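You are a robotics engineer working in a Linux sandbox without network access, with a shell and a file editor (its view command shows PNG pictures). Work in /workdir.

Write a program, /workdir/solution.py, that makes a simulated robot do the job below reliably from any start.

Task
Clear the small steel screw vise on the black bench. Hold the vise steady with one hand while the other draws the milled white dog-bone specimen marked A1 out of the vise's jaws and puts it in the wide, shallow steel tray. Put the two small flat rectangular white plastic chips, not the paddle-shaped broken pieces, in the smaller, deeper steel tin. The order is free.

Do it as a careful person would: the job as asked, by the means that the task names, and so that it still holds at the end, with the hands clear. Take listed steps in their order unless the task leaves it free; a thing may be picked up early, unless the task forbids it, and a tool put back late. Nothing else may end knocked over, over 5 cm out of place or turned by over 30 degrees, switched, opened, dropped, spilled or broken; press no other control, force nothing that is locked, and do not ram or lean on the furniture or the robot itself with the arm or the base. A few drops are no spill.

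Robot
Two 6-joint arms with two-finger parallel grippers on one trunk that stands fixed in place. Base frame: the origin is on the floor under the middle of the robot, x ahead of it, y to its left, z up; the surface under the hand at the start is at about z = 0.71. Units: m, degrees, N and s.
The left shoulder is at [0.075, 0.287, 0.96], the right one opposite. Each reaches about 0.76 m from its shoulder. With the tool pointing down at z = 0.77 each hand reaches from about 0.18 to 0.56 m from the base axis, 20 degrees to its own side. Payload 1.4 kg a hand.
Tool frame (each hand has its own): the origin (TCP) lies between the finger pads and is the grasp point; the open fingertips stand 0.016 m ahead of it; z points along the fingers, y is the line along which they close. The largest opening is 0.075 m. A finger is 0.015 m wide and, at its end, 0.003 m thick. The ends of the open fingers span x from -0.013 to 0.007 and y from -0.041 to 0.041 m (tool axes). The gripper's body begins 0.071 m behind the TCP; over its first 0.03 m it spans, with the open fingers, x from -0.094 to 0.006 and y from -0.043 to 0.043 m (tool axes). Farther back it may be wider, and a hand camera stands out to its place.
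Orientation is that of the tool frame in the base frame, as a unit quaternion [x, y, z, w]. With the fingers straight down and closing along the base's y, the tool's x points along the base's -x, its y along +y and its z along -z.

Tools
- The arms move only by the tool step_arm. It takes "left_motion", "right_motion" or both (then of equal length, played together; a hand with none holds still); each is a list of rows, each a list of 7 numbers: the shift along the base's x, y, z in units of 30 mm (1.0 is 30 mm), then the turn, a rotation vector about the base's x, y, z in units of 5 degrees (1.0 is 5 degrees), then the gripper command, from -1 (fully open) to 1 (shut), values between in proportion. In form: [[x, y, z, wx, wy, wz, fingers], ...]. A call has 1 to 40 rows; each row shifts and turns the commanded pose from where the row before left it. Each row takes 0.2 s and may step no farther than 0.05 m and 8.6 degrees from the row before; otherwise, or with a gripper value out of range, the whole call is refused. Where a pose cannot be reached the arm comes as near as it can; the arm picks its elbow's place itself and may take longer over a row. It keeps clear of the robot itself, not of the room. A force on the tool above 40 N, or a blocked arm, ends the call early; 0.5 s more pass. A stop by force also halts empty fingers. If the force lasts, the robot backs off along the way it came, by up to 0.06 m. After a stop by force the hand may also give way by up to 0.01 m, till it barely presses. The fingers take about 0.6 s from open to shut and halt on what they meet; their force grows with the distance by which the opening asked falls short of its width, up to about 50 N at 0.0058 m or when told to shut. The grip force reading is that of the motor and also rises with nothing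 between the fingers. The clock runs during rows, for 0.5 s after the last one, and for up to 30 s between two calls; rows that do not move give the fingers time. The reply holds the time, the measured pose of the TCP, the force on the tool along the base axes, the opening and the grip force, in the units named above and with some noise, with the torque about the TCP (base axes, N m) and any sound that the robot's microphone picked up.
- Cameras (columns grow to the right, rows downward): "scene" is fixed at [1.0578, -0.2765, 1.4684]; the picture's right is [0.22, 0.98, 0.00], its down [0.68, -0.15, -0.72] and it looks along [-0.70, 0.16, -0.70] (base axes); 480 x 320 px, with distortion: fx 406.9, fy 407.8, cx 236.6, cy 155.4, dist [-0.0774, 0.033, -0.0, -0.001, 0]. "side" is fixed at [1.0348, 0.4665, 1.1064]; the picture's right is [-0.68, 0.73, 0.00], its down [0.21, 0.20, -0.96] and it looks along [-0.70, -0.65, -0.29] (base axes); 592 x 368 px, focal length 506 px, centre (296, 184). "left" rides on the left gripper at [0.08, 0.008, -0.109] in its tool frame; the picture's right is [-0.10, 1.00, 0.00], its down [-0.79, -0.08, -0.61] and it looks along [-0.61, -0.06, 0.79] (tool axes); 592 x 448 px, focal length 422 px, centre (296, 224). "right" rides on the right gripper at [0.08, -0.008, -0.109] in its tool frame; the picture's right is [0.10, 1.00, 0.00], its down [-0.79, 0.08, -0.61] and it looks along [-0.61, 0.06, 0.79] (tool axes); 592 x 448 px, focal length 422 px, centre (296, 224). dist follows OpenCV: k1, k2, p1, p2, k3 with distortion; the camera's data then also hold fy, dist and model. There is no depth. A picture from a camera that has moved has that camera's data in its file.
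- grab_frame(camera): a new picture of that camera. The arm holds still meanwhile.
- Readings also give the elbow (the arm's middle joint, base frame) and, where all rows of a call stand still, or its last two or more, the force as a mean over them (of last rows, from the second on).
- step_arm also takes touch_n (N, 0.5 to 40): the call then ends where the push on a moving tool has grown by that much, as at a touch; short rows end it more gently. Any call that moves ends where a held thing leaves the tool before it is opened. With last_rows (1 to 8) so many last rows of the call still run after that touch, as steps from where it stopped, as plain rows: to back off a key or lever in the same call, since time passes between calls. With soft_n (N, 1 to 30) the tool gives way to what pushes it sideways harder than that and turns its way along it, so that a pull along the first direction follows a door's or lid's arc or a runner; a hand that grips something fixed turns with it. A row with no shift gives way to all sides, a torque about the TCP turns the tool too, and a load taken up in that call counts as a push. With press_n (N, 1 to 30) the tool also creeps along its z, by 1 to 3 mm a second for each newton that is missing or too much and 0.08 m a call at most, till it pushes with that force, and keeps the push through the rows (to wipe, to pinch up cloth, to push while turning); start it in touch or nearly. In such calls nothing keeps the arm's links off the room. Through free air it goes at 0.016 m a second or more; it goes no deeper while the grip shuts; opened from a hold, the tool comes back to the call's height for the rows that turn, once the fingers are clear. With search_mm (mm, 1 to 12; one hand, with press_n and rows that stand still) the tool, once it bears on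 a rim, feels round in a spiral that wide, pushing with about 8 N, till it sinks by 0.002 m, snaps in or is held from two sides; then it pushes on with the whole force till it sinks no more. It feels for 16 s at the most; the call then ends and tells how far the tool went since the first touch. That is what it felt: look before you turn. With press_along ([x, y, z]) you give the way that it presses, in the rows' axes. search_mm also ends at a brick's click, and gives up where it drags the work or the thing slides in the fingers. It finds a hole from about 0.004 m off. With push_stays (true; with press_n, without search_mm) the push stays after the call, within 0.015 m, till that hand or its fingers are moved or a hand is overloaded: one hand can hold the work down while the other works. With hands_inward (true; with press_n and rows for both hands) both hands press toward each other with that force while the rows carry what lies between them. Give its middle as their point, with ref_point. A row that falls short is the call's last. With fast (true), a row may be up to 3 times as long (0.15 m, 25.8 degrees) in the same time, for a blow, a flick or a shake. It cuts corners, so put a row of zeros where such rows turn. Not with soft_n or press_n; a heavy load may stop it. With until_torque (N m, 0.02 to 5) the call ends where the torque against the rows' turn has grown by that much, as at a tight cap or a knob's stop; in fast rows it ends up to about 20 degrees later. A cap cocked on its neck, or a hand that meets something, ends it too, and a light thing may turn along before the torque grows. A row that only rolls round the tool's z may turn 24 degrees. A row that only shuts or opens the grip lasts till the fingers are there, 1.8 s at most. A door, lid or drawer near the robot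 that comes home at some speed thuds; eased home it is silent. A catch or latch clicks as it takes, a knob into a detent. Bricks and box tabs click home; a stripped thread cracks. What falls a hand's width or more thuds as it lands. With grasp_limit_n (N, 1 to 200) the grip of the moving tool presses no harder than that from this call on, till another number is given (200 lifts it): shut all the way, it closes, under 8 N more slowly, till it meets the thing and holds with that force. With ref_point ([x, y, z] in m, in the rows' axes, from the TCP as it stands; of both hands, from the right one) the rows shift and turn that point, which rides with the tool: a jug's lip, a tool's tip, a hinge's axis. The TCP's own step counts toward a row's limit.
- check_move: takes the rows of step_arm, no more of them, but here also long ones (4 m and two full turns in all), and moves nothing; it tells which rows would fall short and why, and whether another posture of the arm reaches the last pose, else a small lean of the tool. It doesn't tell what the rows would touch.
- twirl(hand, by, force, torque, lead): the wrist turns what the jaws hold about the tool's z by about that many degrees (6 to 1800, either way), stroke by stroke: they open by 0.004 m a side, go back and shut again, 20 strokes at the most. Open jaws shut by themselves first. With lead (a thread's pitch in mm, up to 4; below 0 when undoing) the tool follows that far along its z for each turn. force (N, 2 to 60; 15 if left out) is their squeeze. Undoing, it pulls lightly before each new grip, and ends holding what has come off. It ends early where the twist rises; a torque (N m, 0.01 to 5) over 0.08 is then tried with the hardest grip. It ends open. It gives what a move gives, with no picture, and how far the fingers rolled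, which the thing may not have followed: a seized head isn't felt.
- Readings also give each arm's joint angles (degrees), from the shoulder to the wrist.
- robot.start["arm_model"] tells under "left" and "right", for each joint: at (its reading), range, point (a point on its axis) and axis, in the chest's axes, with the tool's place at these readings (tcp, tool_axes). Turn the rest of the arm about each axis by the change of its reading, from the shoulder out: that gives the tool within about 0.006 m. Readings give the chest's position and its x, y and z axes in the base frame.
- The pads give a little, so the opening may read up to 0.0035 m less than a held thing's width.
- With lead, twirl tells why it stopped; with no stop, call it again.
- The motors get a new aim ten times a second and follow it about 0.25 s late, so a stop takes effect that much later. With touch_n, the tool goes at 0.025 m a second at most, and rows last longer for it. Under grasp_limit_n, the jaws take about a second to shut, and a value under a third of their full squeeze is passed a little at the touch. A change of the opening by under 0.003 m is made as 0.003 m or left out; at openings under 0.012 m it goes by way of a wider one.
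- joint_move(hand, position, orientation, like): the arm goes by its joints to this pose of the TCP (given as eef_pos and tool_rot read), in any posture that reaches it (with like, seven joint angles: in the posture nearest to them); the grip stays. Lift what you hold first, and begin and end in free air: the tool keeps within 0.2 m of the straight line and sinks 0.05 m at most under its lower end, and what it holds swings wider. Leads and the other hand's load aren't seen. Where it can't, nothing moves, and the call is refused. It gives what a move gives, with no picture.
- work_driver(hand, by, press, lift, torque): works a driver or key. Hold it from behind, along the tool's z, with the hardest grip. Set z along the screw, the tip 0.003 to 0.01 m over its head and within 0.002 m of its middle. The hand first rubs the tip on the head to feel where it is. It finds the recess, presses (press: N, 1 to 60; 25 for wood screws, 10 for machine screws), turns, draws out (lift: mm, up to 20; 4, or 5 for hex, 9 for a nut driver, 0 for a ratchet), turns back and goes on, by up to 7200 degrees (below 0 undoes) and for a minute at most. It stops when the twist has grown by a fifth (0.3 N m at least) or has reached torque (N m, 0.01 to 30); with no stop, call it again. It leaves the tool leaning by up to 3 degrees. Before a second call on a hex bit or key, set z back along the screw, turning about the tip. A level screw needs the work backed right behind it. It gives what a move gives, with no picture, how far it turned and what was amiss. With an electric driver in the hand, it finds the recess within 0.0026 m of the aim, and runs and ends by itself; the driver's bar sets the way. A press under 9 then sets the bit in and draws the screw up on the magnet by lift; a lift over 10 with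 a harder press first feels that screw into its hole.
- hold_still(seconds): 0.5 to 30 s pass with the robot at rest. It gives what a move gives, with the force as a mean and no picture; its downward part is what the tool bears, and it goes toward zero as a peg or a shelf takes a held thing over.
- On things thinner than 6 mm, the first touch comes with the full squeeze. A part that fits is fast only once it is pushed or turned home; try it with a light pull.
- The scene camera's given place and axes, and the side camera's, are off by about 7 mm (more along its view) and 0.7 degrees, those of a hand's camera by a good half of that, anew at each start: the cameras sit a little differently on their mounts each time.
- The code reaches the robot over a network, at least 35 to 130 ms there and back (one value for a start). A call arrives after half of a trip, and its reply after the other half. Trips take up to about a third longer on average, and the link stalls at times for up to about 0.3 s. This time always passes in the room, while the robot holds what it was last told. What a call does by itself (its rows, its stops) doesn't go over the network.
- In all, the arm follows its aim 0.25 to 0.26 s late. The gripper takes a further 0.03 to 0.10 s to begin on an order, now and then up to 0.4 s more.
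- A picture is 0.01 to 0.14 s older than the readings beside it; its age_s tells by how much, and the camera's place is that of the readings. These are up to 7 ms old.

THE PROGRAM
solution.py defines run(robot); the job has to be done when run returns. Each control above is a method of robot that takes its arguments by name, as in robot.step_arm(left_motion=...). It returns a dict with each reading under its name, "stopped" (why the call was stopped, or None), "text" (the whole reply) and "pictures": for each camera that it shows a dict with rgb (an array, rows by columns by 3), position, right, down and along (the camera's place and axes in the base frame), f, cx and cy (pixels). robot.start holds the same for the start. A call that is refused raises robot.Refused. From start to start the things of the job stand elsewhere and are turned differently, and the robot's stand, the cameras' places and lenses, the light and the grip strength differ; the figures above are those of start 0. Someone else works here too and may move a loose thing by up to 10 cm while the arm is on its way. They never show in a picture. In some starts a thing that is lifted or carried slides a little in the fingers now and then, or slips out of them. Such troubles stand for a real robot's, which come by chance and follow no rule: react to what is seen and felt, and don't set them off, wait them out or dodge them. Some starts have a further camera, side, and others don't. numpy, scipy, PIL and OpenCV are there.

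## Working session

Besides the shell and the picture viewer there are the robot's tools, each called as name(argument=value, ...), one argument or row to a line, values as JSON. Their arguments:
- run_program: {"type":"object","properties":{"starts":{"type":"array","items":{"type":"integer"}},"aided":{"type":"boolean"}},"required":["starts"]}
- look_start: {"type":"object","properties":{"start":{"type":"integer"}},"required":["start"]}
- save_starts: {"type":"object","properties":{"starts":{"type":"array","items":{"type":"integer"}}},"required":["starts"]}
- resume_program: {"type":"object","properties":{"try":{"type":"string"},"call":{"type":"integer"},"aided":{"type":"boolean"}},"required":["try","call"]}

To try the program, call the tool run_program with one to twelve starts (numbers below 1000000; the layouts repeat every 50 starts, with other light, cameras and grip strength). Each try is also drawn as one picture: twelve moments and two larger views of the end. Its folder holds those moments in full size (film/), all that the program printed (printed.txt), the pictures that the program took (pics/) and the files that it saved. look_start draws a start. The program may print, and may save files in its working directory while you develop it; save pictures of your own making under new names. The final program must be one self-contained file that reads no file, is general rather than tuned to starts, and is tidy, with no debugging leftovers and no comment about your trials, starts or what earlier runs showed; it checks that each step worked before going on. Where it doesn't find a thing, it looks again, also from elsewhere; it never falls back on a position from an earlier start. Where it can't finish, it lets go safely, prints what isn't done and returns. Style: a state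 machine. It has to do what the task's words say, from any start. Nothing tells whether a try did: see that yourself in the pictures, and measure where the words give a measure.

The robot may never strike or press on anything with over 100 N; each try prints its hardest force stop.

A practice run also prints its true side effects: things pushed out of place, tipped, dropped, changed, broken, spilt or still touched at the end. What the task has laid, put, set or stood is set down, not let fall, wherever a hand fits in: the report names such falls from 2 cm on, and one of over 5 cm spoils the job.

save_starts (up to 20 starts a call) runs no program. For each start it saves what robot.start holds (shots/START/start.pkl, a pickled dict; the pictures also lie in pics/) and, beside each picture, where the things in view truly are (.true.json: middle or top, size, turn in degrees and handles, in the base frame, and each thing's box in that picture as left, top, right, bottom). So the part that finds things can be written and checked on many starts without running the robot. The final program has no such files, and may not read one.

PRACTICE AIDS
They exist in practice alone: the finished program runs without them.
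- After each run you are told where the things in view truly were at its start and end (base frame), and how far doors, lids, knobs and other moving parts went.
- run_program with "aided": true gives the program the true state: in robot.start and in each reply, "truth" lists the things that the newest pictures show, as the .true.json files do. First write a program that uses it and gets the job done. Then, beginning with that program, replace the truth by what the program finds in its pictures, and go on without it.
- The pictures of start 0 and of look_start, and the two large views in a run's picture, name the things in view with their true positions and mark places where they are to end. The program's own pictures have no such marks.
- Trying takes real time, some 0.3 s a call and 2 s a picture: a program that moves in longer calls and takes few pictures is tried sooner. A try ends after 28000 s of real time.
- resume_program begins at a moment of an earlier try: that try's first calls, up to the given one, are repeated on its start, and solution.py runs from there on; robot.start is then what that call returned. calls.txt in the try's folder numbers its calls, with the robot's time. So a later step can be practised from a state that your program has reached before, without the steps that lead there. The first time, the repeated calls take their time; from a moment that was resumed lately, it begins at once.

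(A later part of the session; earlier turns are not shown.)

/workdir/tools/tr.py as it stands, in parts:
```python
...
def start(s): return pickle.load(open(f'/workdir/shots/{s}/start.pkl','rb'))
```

View /workdir/v/a.png

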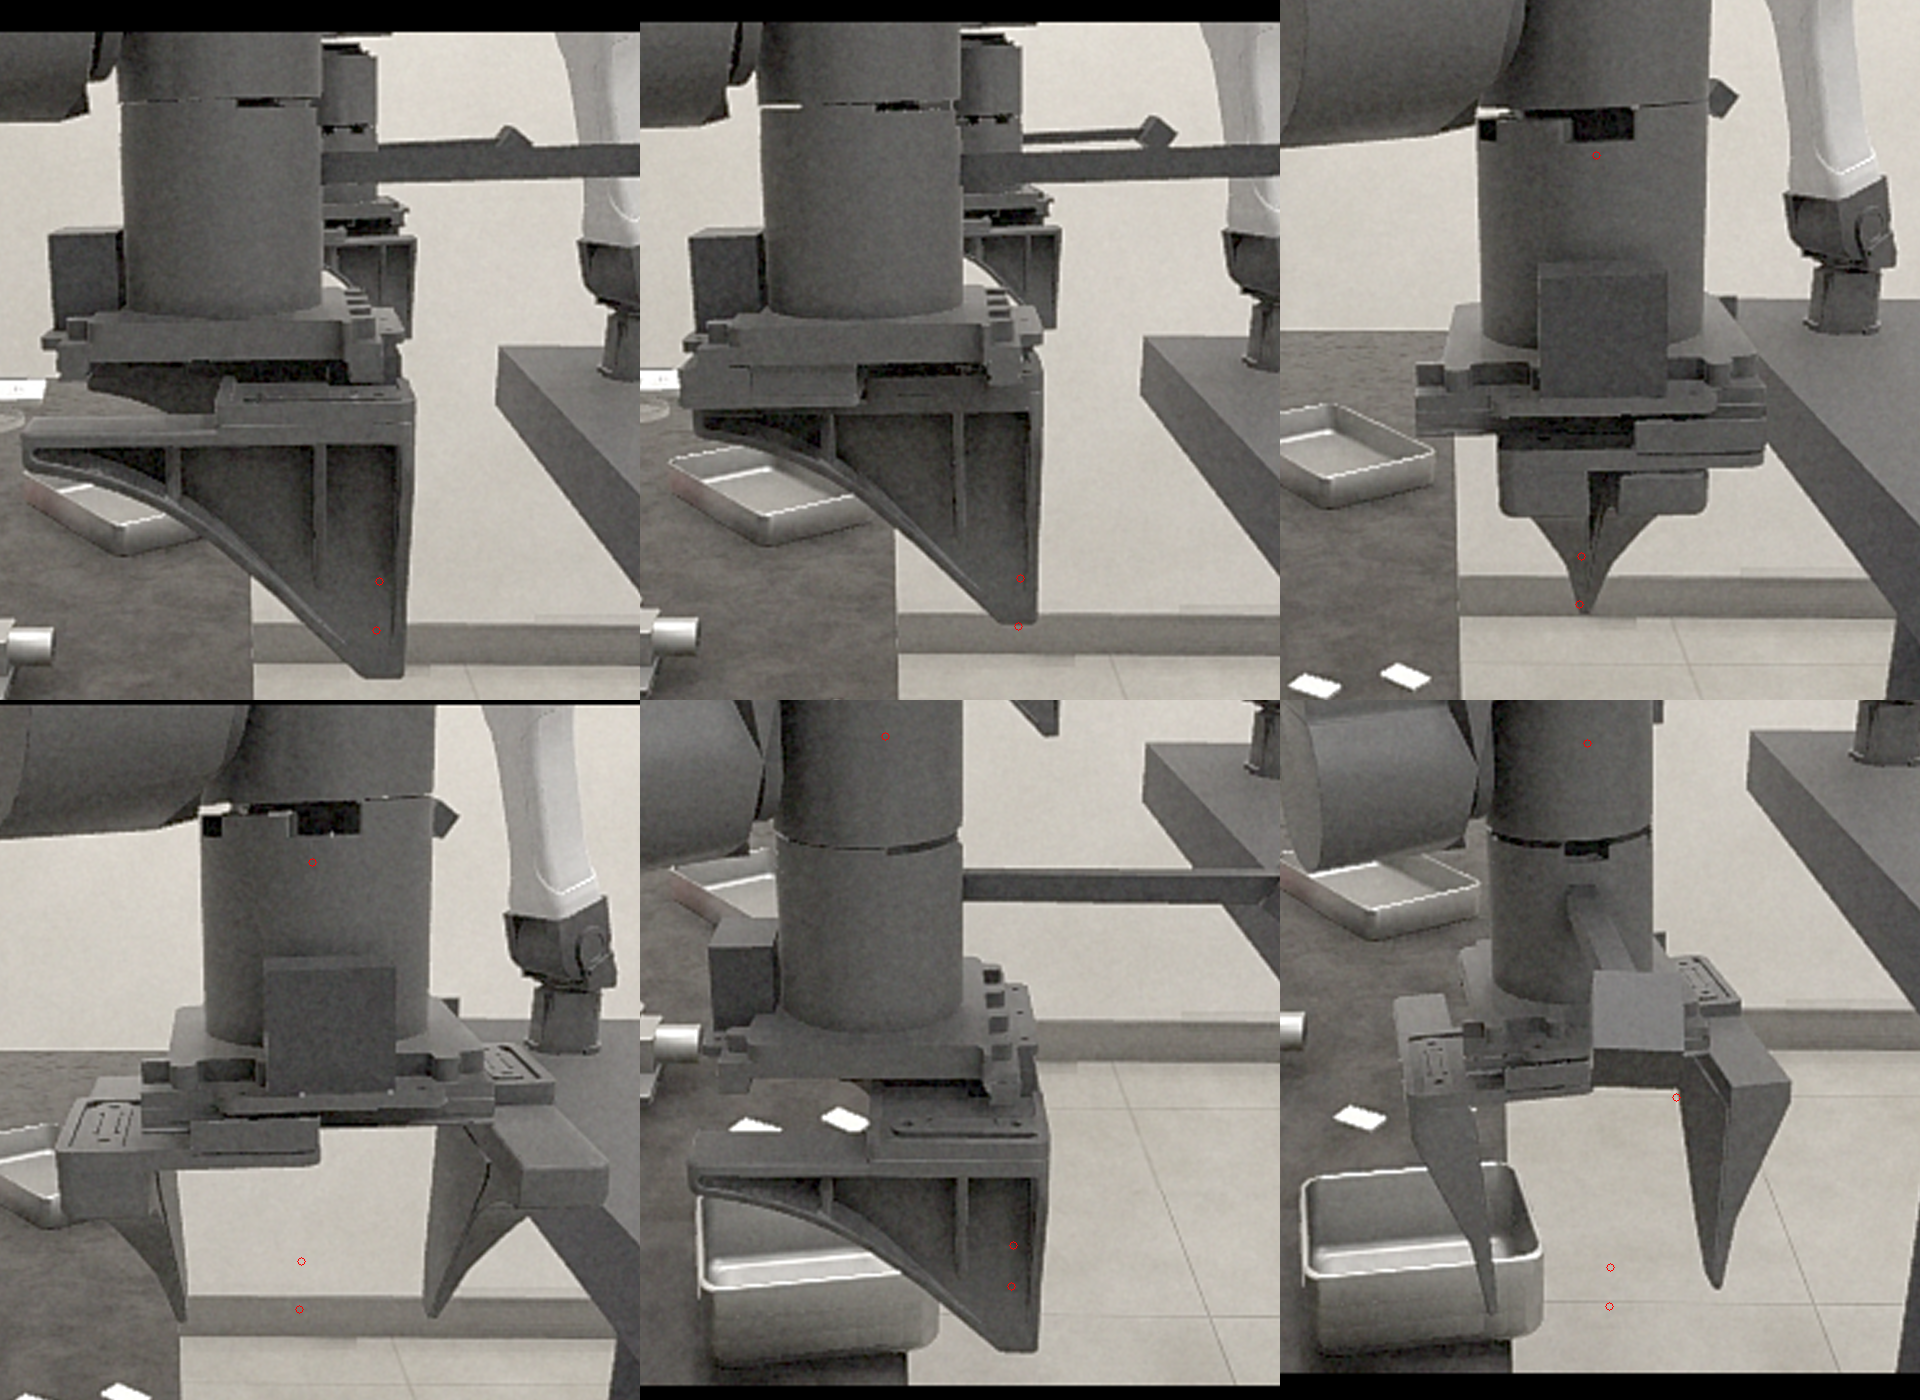

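View /workdir/v/b.png

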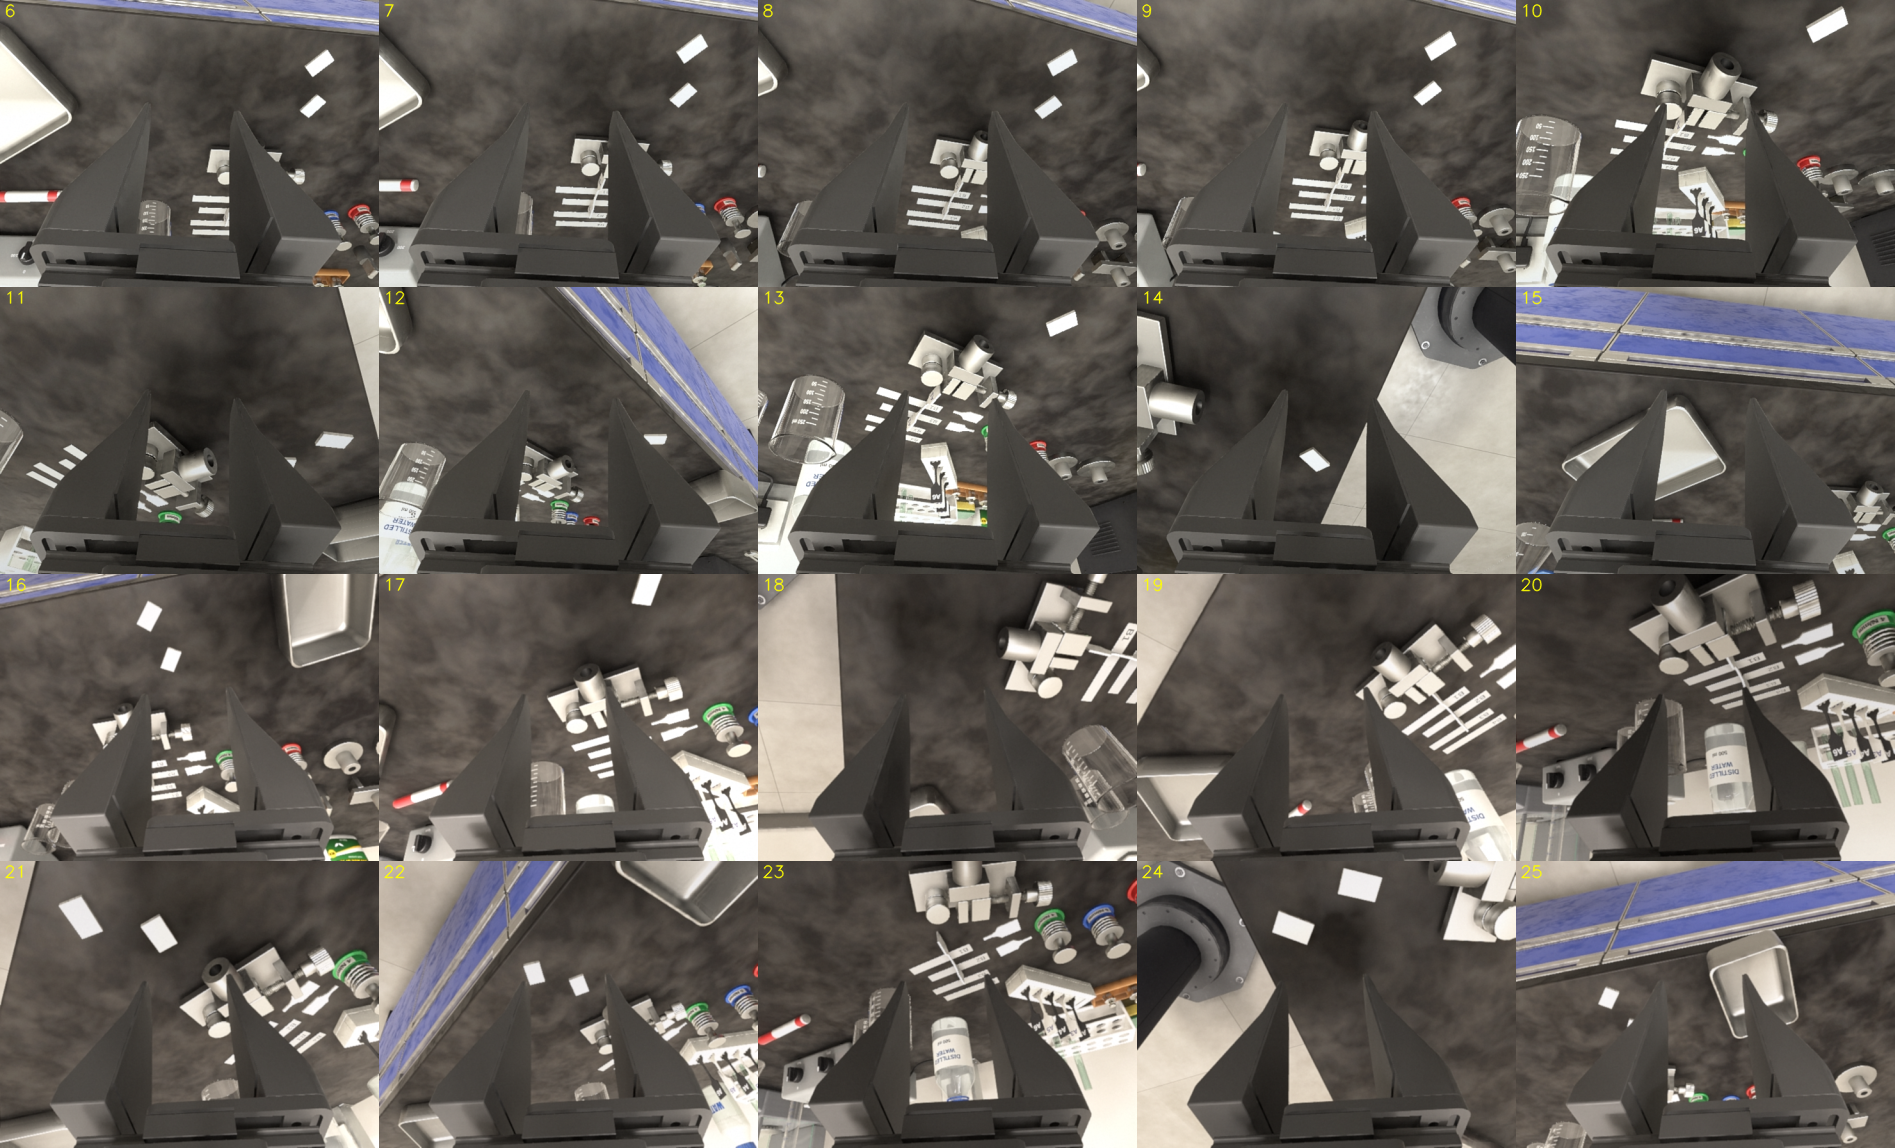

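```bash
cd /workdir; cat > tools/kin.py <<'E'
import numpy as np
from scipy.spatial.transform import Rotation as Rot
SIDE={'left':1,'right':-1}
FORE=np.hypot(.245,.06);FA=np.arctan2(.06,.245)
R0=np.array([[0,0,1.],[0,1,0],[-1,0,0]])
def ik(h,p,R):
    """returns q (deg; 6), stretch (m beyond full reach, negative=spare), points"""
    s=SIDE[h];p=np.atleast_2d(p);R=R.reshape(-1,3,3)
    W=p-R@np.array([.044,0,.1663])
    d=W-[.06,.3*s,.96];psi=np.arctan2(d[:,1],d[:,0]);r=np.hypot(d[:,0],d[:,1])
    e=np.c_[np.cos(psi),np.sin(psi),0*psi];n=np.c_[-np.sin(psi),np.cos(psi),0*psi]
    z=R[:,:,2];eta=np.arcsin(np.clip((z*n).sum(1),-1,1));a4=np.arctan2(-z[:,2],(z*e).sum(1))
    link=e*np.cos(a4)[:,None]-np.outer(np.sin(a4),[0,0,1]);up=np.cross(link,n)
    rho=np.arctan2((R[:,:,1]*up).sum(1),-(R[:,:,0]*up).sum(1))
    u=r-.02-.074*np.cos(a4);v=d[:,2]+.074*np.sin(a4);D=np.hypot(u,v)
    A=np.arccos(np.clip((.264**2+D*D-FORE**2)/(2*.264*D),-1,1));B=np.arccos(np.clip((.264**2+FORE**2-D*D)/(2*.264*FORE),-1,1))
    q1=np.arctan2(u,v)-A;q3=np.pi-B+FA;q4=a4-(q1+q3-np.pi/2)
    q=np.degrees(np.c_[-s*psi,q1,q3,q4,np.pi/2+s*eta,-s*rho])
    S=np.array([.06,.3*s,.96])+.02*e
    E=S+.264*(e*np.sin(q1)[:,None]+np.outer(np.cos(q1),[0,0,1]))
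    return q,D-.264-FORE,dict(W=W,P=W-.074*link,E=E,up=up,S=S,n=n)
def handsph(h,w):
    L=[]
    for s in(1,-1):
        for z,r,xs in[(.014,.002,(.003,-.003)),(.007,.003,(.003,-.004,-.011)),(-.002,.0045,(.002,-.009,-.019)),(-.014,.0065,(0,-.015,-.029)),(-.028,.009,(-.002,-.022,-.042)),(-.046,.012,(-.005,-.03,-.052)),(-.054,.012,(-.08,))]:
            L+=[(x,s*(w/2+r),z,r) for x in xs]
    L+=[(x,y,-.068,.014) for x in(-.008,-.032,-.056,-.08) for y in(-.029,0,.029)]
    L+=[(-.082,0,-.095,.017)]+[(-.044,0,z,.031) for z in(-.095,-.12,-.145,-.17,-.19)]
    L+=[(x,0,-.118,.007) for x in(0,.02,.04,.06)]+[(.087,.008*SIDE[h],-.118,.018)]
    return np.array(L)
def spheres(h,p,R,w):
    q,st,K=ik(h,p,R);H=handsph(h,w)
    C=np.einsum('nij,kj->nki',R.reshape(-1,3,3),H[:,:3])+np.atleast_2d(p)[:,None]
    ex=[K['W']+.062*K['up'],K['P']+.05*K['up']+(K['W']-K['P'])*.4,K['P']]+[K['P']*(1-t)+K['E']*t for t in(.2,.4,.6,.8,1)]
    return q,st,np.concatenate([C,np.stack(ex,1)],1),np.r_[H[:,3],.036,.035,.045,.04,.04,.04,.04,.045]
def orient(yaw,tilt,lean):
    return Rot.from_euler('ZYX',np.c_[yaw,-np.asarray(tilt),lean],degrees=True).as_matrix()@np.diag([-1.,1,-1])
def boxd(C,r,B):
    d=np.abs(C[:,:,None,:]-B[:,:3])-B[:,3:]
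    return (np.linalg.norm(np.maximum(d,0),axis=-1)+np.minimum(d.max(-1),0)-r[:,None])
def box(x0,x1,y0,y1,z0,z1): return [(x0+x1)/2e3,(y0+y1)/2e3,(z0+z1)/2e3,(x1-x0)/2e3,(y1-y0)/2e3,(z1-z0)/2e3]
VISE=np.array([box(-8,37,-55,55,0,14),box(-7,37,-18,24,14,45),box(8,37,46,54,14,45),box(-37,-7,-11,15,17,43),box(11,33,-42,-20,14,45),box(18,26,24,64,26,34),box(16,28,64,72,24,36),box(10,34,72,88,18,42)])
E
cat > /tmp/f.py <<'E'
import sys;sys.path.insert(0,'tools')
from kin import *;from tr import *
np.set_printoptions(precision=3,suppress=True,linewidth=200)
S=start(0)
for h in SIDE: print(ik(h,S[h+'_eef_pos'],Rot.from_quat(S[h+'_tool_rot']).as_matrix())[0],S[h+'_joint angles'])
print(ik('right',[.5037,-.1195,.8254],orient([80],[0],[0]))[0])
rng=np.random.default_rng(0)
LO=np.array([-148,-88,16,-86,4,-115]);HI=np.array([173,118,175,86,176,115])
for h in('right','left'):
 for vx in(.507,.557,.607):
  for vy in(-.053,-.003,.047):
    V=np.array([vx,vy,.71]);N=30000
    s=rng.uniform(.068,.1,N);yaw=-4+rng.uniform(-30,30,N);tilt=rng.uniform(0,65,N);lean=rng.uniform(-15,15,N);zt=rng.uniform(.006,.013,N)
    R=orient(yaw,tilt,lean);tip=V+np.c_[s,.003+0*s,zt];p=tip-.012*R[:,:,2]
    q,st,_=ik(h,p,R);ok=(st<-.002)&((q>LO)&(q<HI)).all(1)
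    i=np.where(ok)[0][:4000]
    if not len(i): print(h,vx,vy,'none',st.min());continue
    q,st,C,r=spheres(h,p[i],R[i],.016)
    cl=np.minimum(boxd(C-V,r,VISE).min((1,2)),(C[:,10:18,2]-.71-r[10:18]).min(1));cl=np.minimum(cl,(C[:,36:,2]-.71-r[36:]).min(1))
    mis=np.degrees(np.arccos(np.abs(R[i][:,:,1]@[np.sin(np.radians(4)),np.cos(np.radians(4)),0])))
    out=[]
    for c in(.003,.006,.01):
        g=np.where(cl>c)[0]
        if len(g): k=g[np.argmin(mis[g]+.1*tilt[i][g])];out.append(np.array([mis[k],s[i][k],yaw[i][k],tilt[i][k],lean[i][k],zt[i][k]]))
    print(h,vx,vy,len(i),cl.max().round(3),*out)
E
python3 /tmp/f.py
```

```text
[[40.607  9.891 87.932 82.227 90.41  40.493]] [40.6, 9.8, 0.0, 88.1, 82.1, 90.3, 40.5]
[[12.414 19.233 88.46  71.984 89.602 12.53 ]] [12.5, 19.3, 0.0, 88.4, 72.1, 89.7, 12.6]
[[ 26.378  61.644  46.593  71.763  90.    -53.622]]
right 0.507 -0.053 4000 0.035 [ 0.782  0.08  -3.998 27.906 -0.783  0.009] [ 0.782  0.08  -3.998 27.906 -0.783  0.009] [ 0.782  0.08  -3.998 27.906 -0.783  0.009]
right 0.507 -0.003 4000 0.03 [ 0.76   0.073 -4.575 33.202 -0.273  0.009] [ 1.114  0.091 -3.481 32.356  0.747  0.007] [ 1.114  0.091 -3.481 32.356  0.747  0.007]
right 0.507 0.047 4000 0.023 [ 1.527  0.092 -3.722 41.692  1.329  0.01 ] [ 1.627  0.091 -2.84  44.04  -2.203  0.012] [ 3.509  0.089 -5.993 38.745  4.394  0.012]
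right 0.557 -0.053 4000 0.023 [ 1.029  0.085 -4.778 36.746 -0.354  0.008] [ 1.029  0.085 -4.778 36.746 -0.354  0.008] [ 3.59   0.087 -3.388 36.26   3.194  0.011]
right 0.557 -0.003 4000 0.016 [ 0.483  0.09  -3.733 47.039 -0.643  0.01 ] [ 3.594  0.094 -2.234 47.213  2.091  0.011] [11.05   0.084 -2.884 36.857 10.345  0.012]
right 0.557 0.047 4000 0.011 [ 10.243   0.093 -11.707  47.41   14.523   0.012] [12.944  0.088 -4.998 44.368 13.623  0.011] [23.222  0.1    7.578 48.738 13.252  0.013]
right 0.607 -0.053 4000 0.008 [  8.04    0.093 -11.817  46.959  11.761   0.011] [11.089  0.091 -7.129 45.835 13.121  0.012]
right 0.607 -0.003 3116 0.002
right 0.607 0.047 783 -0.006
left 0.507 -0.053 4000 0.022 [ 0.569  0.084 -3.441 38.094 -0.707  0.011] [ 0.569  0.084 -3.441 38.094 -0.707  0.011] [ 4.798  0.086 -9.345 36.71   1.036  0.012]
left 0.507 -0.003 4000 0.03 [ 0.903  0.08  -4.795 30.537 -0.186  0.007] [ 0.903  0.08  -4.795 30.537 -0.186  0.007] [ 1.185  0.087 -5.363 30.66   0.863  0.012]
left 0.507 0.047 4000 0.035 [ 0.959  0.085 -3.535 25.215 -1.06   0.009] [ 0.959  0.085 -3.535 25.215 -1.06   0.009] [ 0.959  0.085 -3.535 25.215 -1.06   0.009]
left 0.557 -0.053 4000 0.01 [ 4.987  0.094 -3.329 50.504 -5.486  0.01 ] [ 6.803  0.099 -6.517 50.738 -4.666  0.013]
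left 0.557 -0.003 4000 0.018 [ 1.542  0.086 -2.137 41.751 -0.573  0.01 ] [ 1.542  0.086 -2.137 41.751 -0.573  0.01 ] [ 7.391  0.086  2.911 37.932 -9.266  0.009]
left 0.557 0.047 4000 0.022 [ 1.129  0.087 -2.794 35.484 -1.258  0.01 ] [ 1.129  0.087 -2.794 35.484 -1.258  0.01 ] [ 1.129  0.087 -2.794 35.484 -1.258  0.01 ]
left 0.607 -0.053 1103 -0.006
left 0.607 -0.003 4000 -0.0
left 0.607 0.047 4000 0.012 [ 6.55   0.096 -9.106 48.64  -1.783  0.01 ] [ 6.55   0.096 -9.106 48.64  -1.783  0.01 ] [ 11.347   0.1    -0.261  47.338 -13.816   0.012]
```

```bash
cd /workdir; cat > /tmp/f.py <<'E'
import sys;sys.path.insert(0,'tools')
from kin import *
np.set_printoptions(precision=3,suppress=True,linewidth=220)
rng=np.random.default_rng(0)
LO=np.array([-148,-88,16,-86,4,-115]);HI=np.array([173,118,175,86,176,115])
def randR(N,c0,mis,maxtilt=68):
    c=np.array(c0,float)+0*np.zeros((N,1));v=rng.normal(size=(N,3));v-=(v*c).sum(1)[:,None]*c;v/=np.linalg.norm(v,axis=1)[:,None]
    a=np.radians(mis)*np.sqrt(rng.random(N));c=c*np.cos(a)[:,None]+v*np.sin(a)[:,None];c*=rng.choice([-1,1],N)[:,None]
    d=np.array([0,0,-1.])+c[:,2:]*c;d/=np.linalg.norm(d,axis=1)[:,None];t=np.radians(rng.uniform(-maxtilt,maxtilt,N))
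    z=d*np.cos(t)[:,None]+np.cross(c,d)*np.sin(t)[:,None]
    return np.stack([np.cross(c,z),c,z],2),np.degrees(a)
def cands(h,V,pt,R,depth,w,nmax=1500):
    p=V+pt+(depth-.016)*R[:,:,2]
    q,st,_=ik(h,p,R);i=np.where((st<-.003)&((q>LO)&(q<HI)).all(1))[0][:6000]
    if not len(i):return i,None,None,None,None
    q,st,C,r=spheres(h,p[i],R[i],w)
    D=boxd(C-V,r,VISE).min(2);D=np.minimum(D,C[:,:,2]-.71-r)
    fing=D[:,:36].min(1);body=D[:,36:].min(1)
    g=np.where((fing>.003)&(body>.008))[0][:nmax]
    return i[g],C[g],r,q[g],np.minimum(fing,body)[g]
def pair(CA,rA,CB,rB):
    CA=CA[:,10:].astype(np.float32);CB=CB[:,10:].astype(np.float32);rr=(rA[10:,None]+rB[None,10:]).astype(np.float32)
    best=np.zeros((len(CA),len(CB)),np.float32);B=CB.reshape(-1,3);b2=(B*B).sum(1)
    for i,a in enumerate(CA):
        d=np.sqrt(np.maximum((a*a).sum(1)[:,None]+b2-2*a@B.T,0)).reshape(len(a),len(CB),-1)-rr[:,None,:]
        best[i]=d.min((0,2))
    return best
def desc(R): return np.array([np.degrees(np.arccos(-R[2,2])),np.degrees(np.arctan2(R[1,2],R[0,2])),np.degrees(np.arcsin(R[2,1]))]).round(0)
N=40000;U=lambda a,b:rng.uniform(a,b,N);O=np.ones(N)
take,hold=sys.argv[1:3];MIS=float(sys.argv[3])
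for vx in(.507,.557,.607):
  for vy in(-.053,-.003,.047):
    V=np.array([vx,vy,.71])
    R,mis=randR(N,[.07,.997,0],MIS);pt=np.c_[U(.066,.11),.003*O,U(.01,.015)]
    i,C,r,q,cl=cands(take,V,pt,R,.004,.016,300)
    print(vx,vy,len(i))
    if not len(i):continue
    lam=U(-1.1,1.1);az=U(0,np.pi)
    fam={'stem':(np.c_[U(-.033,-.018),.002*O,.03*O],np.c_[0*O,np.cos(lam),np.sin(lam)],20,.036,.006),
     'brkx':(np.c_[.0225*O,.05*O,U(.025,.04)],[1,0,0],25,.042,.004),
     'brky':(np.c_[U(.009,.035),.05*O,U(.03,.041)],[0,1,0],25,.02,.003),
     'plate':(np.c_[.0145*O,U(-.052,.052),U(.007,.011)],[1,0,0],20,.056,.003),
     'post':(np.c_[.022*O,-.031*O,U(.03,.04)],np.c_[np.cos(az),np.sin(az),0*O],25,.033,.004),
     'knob':(np.c_[.022*O,U(.076,.086),.03*O],np.c_[np.cos(lam),0*O,np.sin(lam)],20,.036,.006)}
    for n,(pt2,c0,m,w,dep) in fam.items():
        R2,m2=randR(N,c0,m);j,C2,r2,q2,cl2=cands(hold,V,pt2,R2,dep,w,300)
        if not len(j):continue
        P=pair(C,r,C2,r2);a,b=np.unravel_index(P.argmax(),P.shape)
        if P.max()>-.01:print('   ',n,len(j),P.max().round(3),'take',pt[i[a]][0].round(3),desc(R[i[a]]),mis[i[a]].round(),'hold',pt2[j[b]],desc(R2[j[b]]),m2[j[b]].round(),q2[b][5].round())
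E
time python3 /tmp/f.py right left 25
```

```text
0.507 -0.053 300
    stem 232 0.024 take 0.107 [29. 42. 14.] 24.0 hold [-0.031  0.002  0.03 ] [ 53. -15. -11.] 8.0 33.0
    brkx 300 0.057 take 0.108 [32. 39. 21.] 21.0 hold [0.022 0.05  0.038] [ 65. -73.  24.] 24.0 -54.0
    brky 122 0.067 take 0.107 [29. 42. 14.] 24.0 hold [0.009 0.05  0.039] [ 60. -13.  -0.] 13.0 14.0
    plate 146 0.062 take 0.108 [32. 39. 21.] 21.0 hold [0.015 0.051 0.01 ] [ 36. -86.  -5.] 5.0 111.0
    knob 300 0.085 take 0.11 [35. 40. 20.] 23.0 hold [0.022 0.085 0.03 ] [ 74. -12. -74.] 16.0 92.0
0.507 -0.003 300
    stem 264 0.02 take 0.106 [43. 28.  9.] 25.0 hold [-0.03   0.002  0.03 ] [ 45. -20. -11.] 18.0 28.0
    brkx 300 0.055 take 0.105 [33. 31. 23.] 24.0 hold [0.022 0.05  0.032] [ 42. -98.  12.] 13.0 113.0
    brky 128 0.05 take 0.097 [32. 40. 19.] 21.0 hold [0.01 0.05 0.04] [ 48. -18.  -5.] 15.0 15.0
    plate 179 0.059 take 0.105 [33. 31. 23.] 24.0 hold [0.015 0.047 0.008] [ 34. -88.  -0.] 2.0 110.0
    knob 300 0.093 take 0.097 [32. 40. 19.] 21.0 hold [0.022 0.079 0.03 ] [ 74. -63.  72.] 18.0 -100.0
0.507 0.047 300
    stem 208 0.021 take 0.085 [38. 31.  9.] 25.0 hold [-0.031  0.002  0.03 ] [ 55. -17.  -9.] 13.0 21.0
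    brkx 300 0.057 take 0.108 [40. 32. 24.] 25.0 hold [0.022 0.05  0.027] [ 37. -82.   2.] 11.0 113.0
    brky 144 0.056 take 0.109 [42. 35. 21.] 25.0 hold [0.009 0.05  0.04 ] [ 57. -11.  -6.] 10.0 17.0
    plate 176 0.055 take 0.108 [40. 32. 24.] 25.0 hold [0.015 0.047 0.009] [ 32. -95.   3.] 3.0 100.0
    knob 300 0.087 take 0.108 [40. 32. 24.] 25.0 hold [0.022 0.085 0.03 ] [ 37. -88.  10.] 16.0 114.0
0.557 -0.053 300
    stem 277 0.02 take 0.109 [49. 28. 10.] 25.0 hold [-0.031  0.002  0.03 ] [ 48. -19.  -9.] 19.0 27.0
    brkx 300 0.051 take 0.109 [38. 25. 21.] 21.0 hold [0.022 0.05  0.033] [ 47. -94.   6.] 6.0 114.0
    brky 113 0.052 take 0.109 [40. 30. 18.] 21.0 hold [0.009 0.05  0.039] [ 55.  -8. -22.] 24.0 44.0
    plate 29 0.056 take 0.109 [38. 25. 21.] 21.0 hold [0.015 0.049 0.009] [ 32. -84.  -3.] 3.0 114.0
    knob 300 0.097 take 0.109 [40. 30. 18.] 21.0 hold [0.022 0.084 0.03 ] [ 75. -73.  72.] 18.0 -102.0
0.557 -0.003 213
    stem 267 0.022 take 0.109 [44. 26.  5.] 25.0 hold [-0.03   0.002  0.03 ] [ 45. -21. -12.] 10.0 25.0
    brkx 300 0.05 take 0.1 [41. 30. 24.] 25.0 hold [0.022 0.05  0.029] [ 42. -96.  11.] 13.0 113.0
    brky 127 0.049 take 0.105 [44. 31. 19.] 23.0 hold [0.009 0.05  0.039] [ 56.  -1. -19.] 23.0 42.0
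    plate 105 0.059 take 0.1 [41. 30. 24.] 25.0 hold [0.015 0.051 0.009] [ 35. -86.   2.] 8.0 114.0
    knob 300 0.088 take 0.103 [44. 30. 22.] 24.0 hold [0.022 0.086 0.03 ] [ 73. -56.  71.] 17.0 -96.0
0.557 0.047 39
    stem 268 0.018 take 0.093 [47. 27.  9.] 24.0 hold [-0.032  0.002  0.03 ] [ 49. -17. -12.] 10.0 23.0
    brkx 300 0.046 take 0.107 [50. 21. 12.] 19.0 hold [0.022 0.05  0.026] [ 43. -97.  13.] 15.0 107.0
    brky 131 0.039 take 0.095 [50. 28. 22.] 25.0 hold [0.01  0.05  0.034] [ 60.   0. -15.] 18.0 32.0
    plate 131 0.051 take 0.095 [50. 28. 22.] 25.0 hold [0.015 0.052 0.011] [ 33. -87.   1.] 4.0 103.0
    knob 300 0.075 take 0.095 [50. 28. 22.] 25.0 hold [0.022 0.085 0.03 ] [ 40. -96.  12.] 9.0 105.0
0.607 -0.053 37
    stem 223 0.017 take 0.085 [48. 29. 12.] 25.0 hold [-0.032  0.002  0.03 ] [ 48. -19. -12.] 8.0 28.0
    brkx 300 0.045 take 0.095 [50. 26. 21.] 24.0 hold [0.022 0.05  0.039] [ 60. -71.  -1.] 20.0 -32.0
    brky 69 0.036 take 0.095 [50. 26. 21.] 24.0 hold [0.011 0.05  0.036] [ 57.  -1. -18.] 21.0 41.0
    knob 292 0.085 take 0.095 [50. 26. 21.] 24.0 hold [0.022 0.085 0.03 ] [ 76. -79.  70.] 16.0 -103.0
0.607 -0.003 0
0.607 0.047 0
real	0m33.079s
user	0m47.831s
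sys	0m3.489s
```

```bash
cd /workdir; sed -i 's/for vx in(.507,.557,.607)/for vx in(.607,)/; s/N=40000/N=300000/' /tmp/f.py; python3 /tmp/f.py right left 50;  python3 /tmp/f.py left right 35
```

```text
0.607 -0.053 55
    stem 273 0.043 take 0.072 [54. 54. 35.] 43.0 hold [-0.032  0.002  0.03 ] [ 50. -20. -10.] 12.0 23.0
    brkx 300 0.069 take 0.092 [57. 42. 50.] 50.0 hold [0.022 0.05  0.038] [ 60. -68.   7.] 19.0 -38.0
    brky 111 0.061 take 0.092 [57. 42. 50.] 50.0 hold [0.009 0.05  0.041] [ 49. -26. -11.] 19.0 16.0
    knob 297 0.102 take 0.092 [57. 42. 50.] 50.0 hold [0.022 0.085 0.03 ] [ 77. -59.  71.] 12.0 -89.0
0.607 -0.003 2
    stem 300 0.021 take 0.082 [51. 32. 19.] 28.0 hold [-0.033  0.002  0.03 ] [ 47. -23. -11.] 12.0 20.0
    brkx 300 0.047 take 0.082 [51. 32. 19.] 28.0 hold [0.022 0.05  0.038] [ 62. -71.  13.] 17.0 -51.0
    brky 135 0.033 take 0.082 [51. 32. 19.] 28.0 hold [0.01  0.05  0.041] [ 37. -26. -22.] 23.0 34.0
    knob 300 0.076 take 0.082 [51. 32. 19.] 28.0 hold [0.022 0.079 0.03 ] [ 76. -68.  73.] 18.0 -101.0
0.607 0.047 0
0.607 -0.053 0
0.607 -0.003 0
0.607 0.047 61
    stem 258 0.045 take 0.086 [ 54. -46. -26.] 33.0 hold [-0.032  0.002  0.03 ] [45. 22. 11.] 16.0 26.0
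    brkx 300 -0.002 take 0.107 [ 57. -37. -33.] 34.0 hold [0.022 0.05  0.04 ] [ 52.  60. -13.] 23.0 -36.0
    brky 123 0.004 take 0.086 [ 54. -46. -26.] 33.0 hold [0.01 0.05 0.04] [53. 19.  7.] 15.0 20.0
    plate 14 0.062 take 0.107 [ 57. -37. -33.] 34.0 hold [ 0.015 -0.049  0.01 ] [50. 76.  4.] 17.0 -40.0
    post 126 0.064 take 0.107 [ 57. -37. -33.] 34.0 hold [ 0.022 -0.031  0.039] [50. 73. 16.] 22.0 114.0
    knob 18 0.007 take 0.088 [ 46. -10.  -9.] 9.0 hold [0.022 0.085 0.03 ] [ 72.  17. -70.] 8.0 -71.0
```

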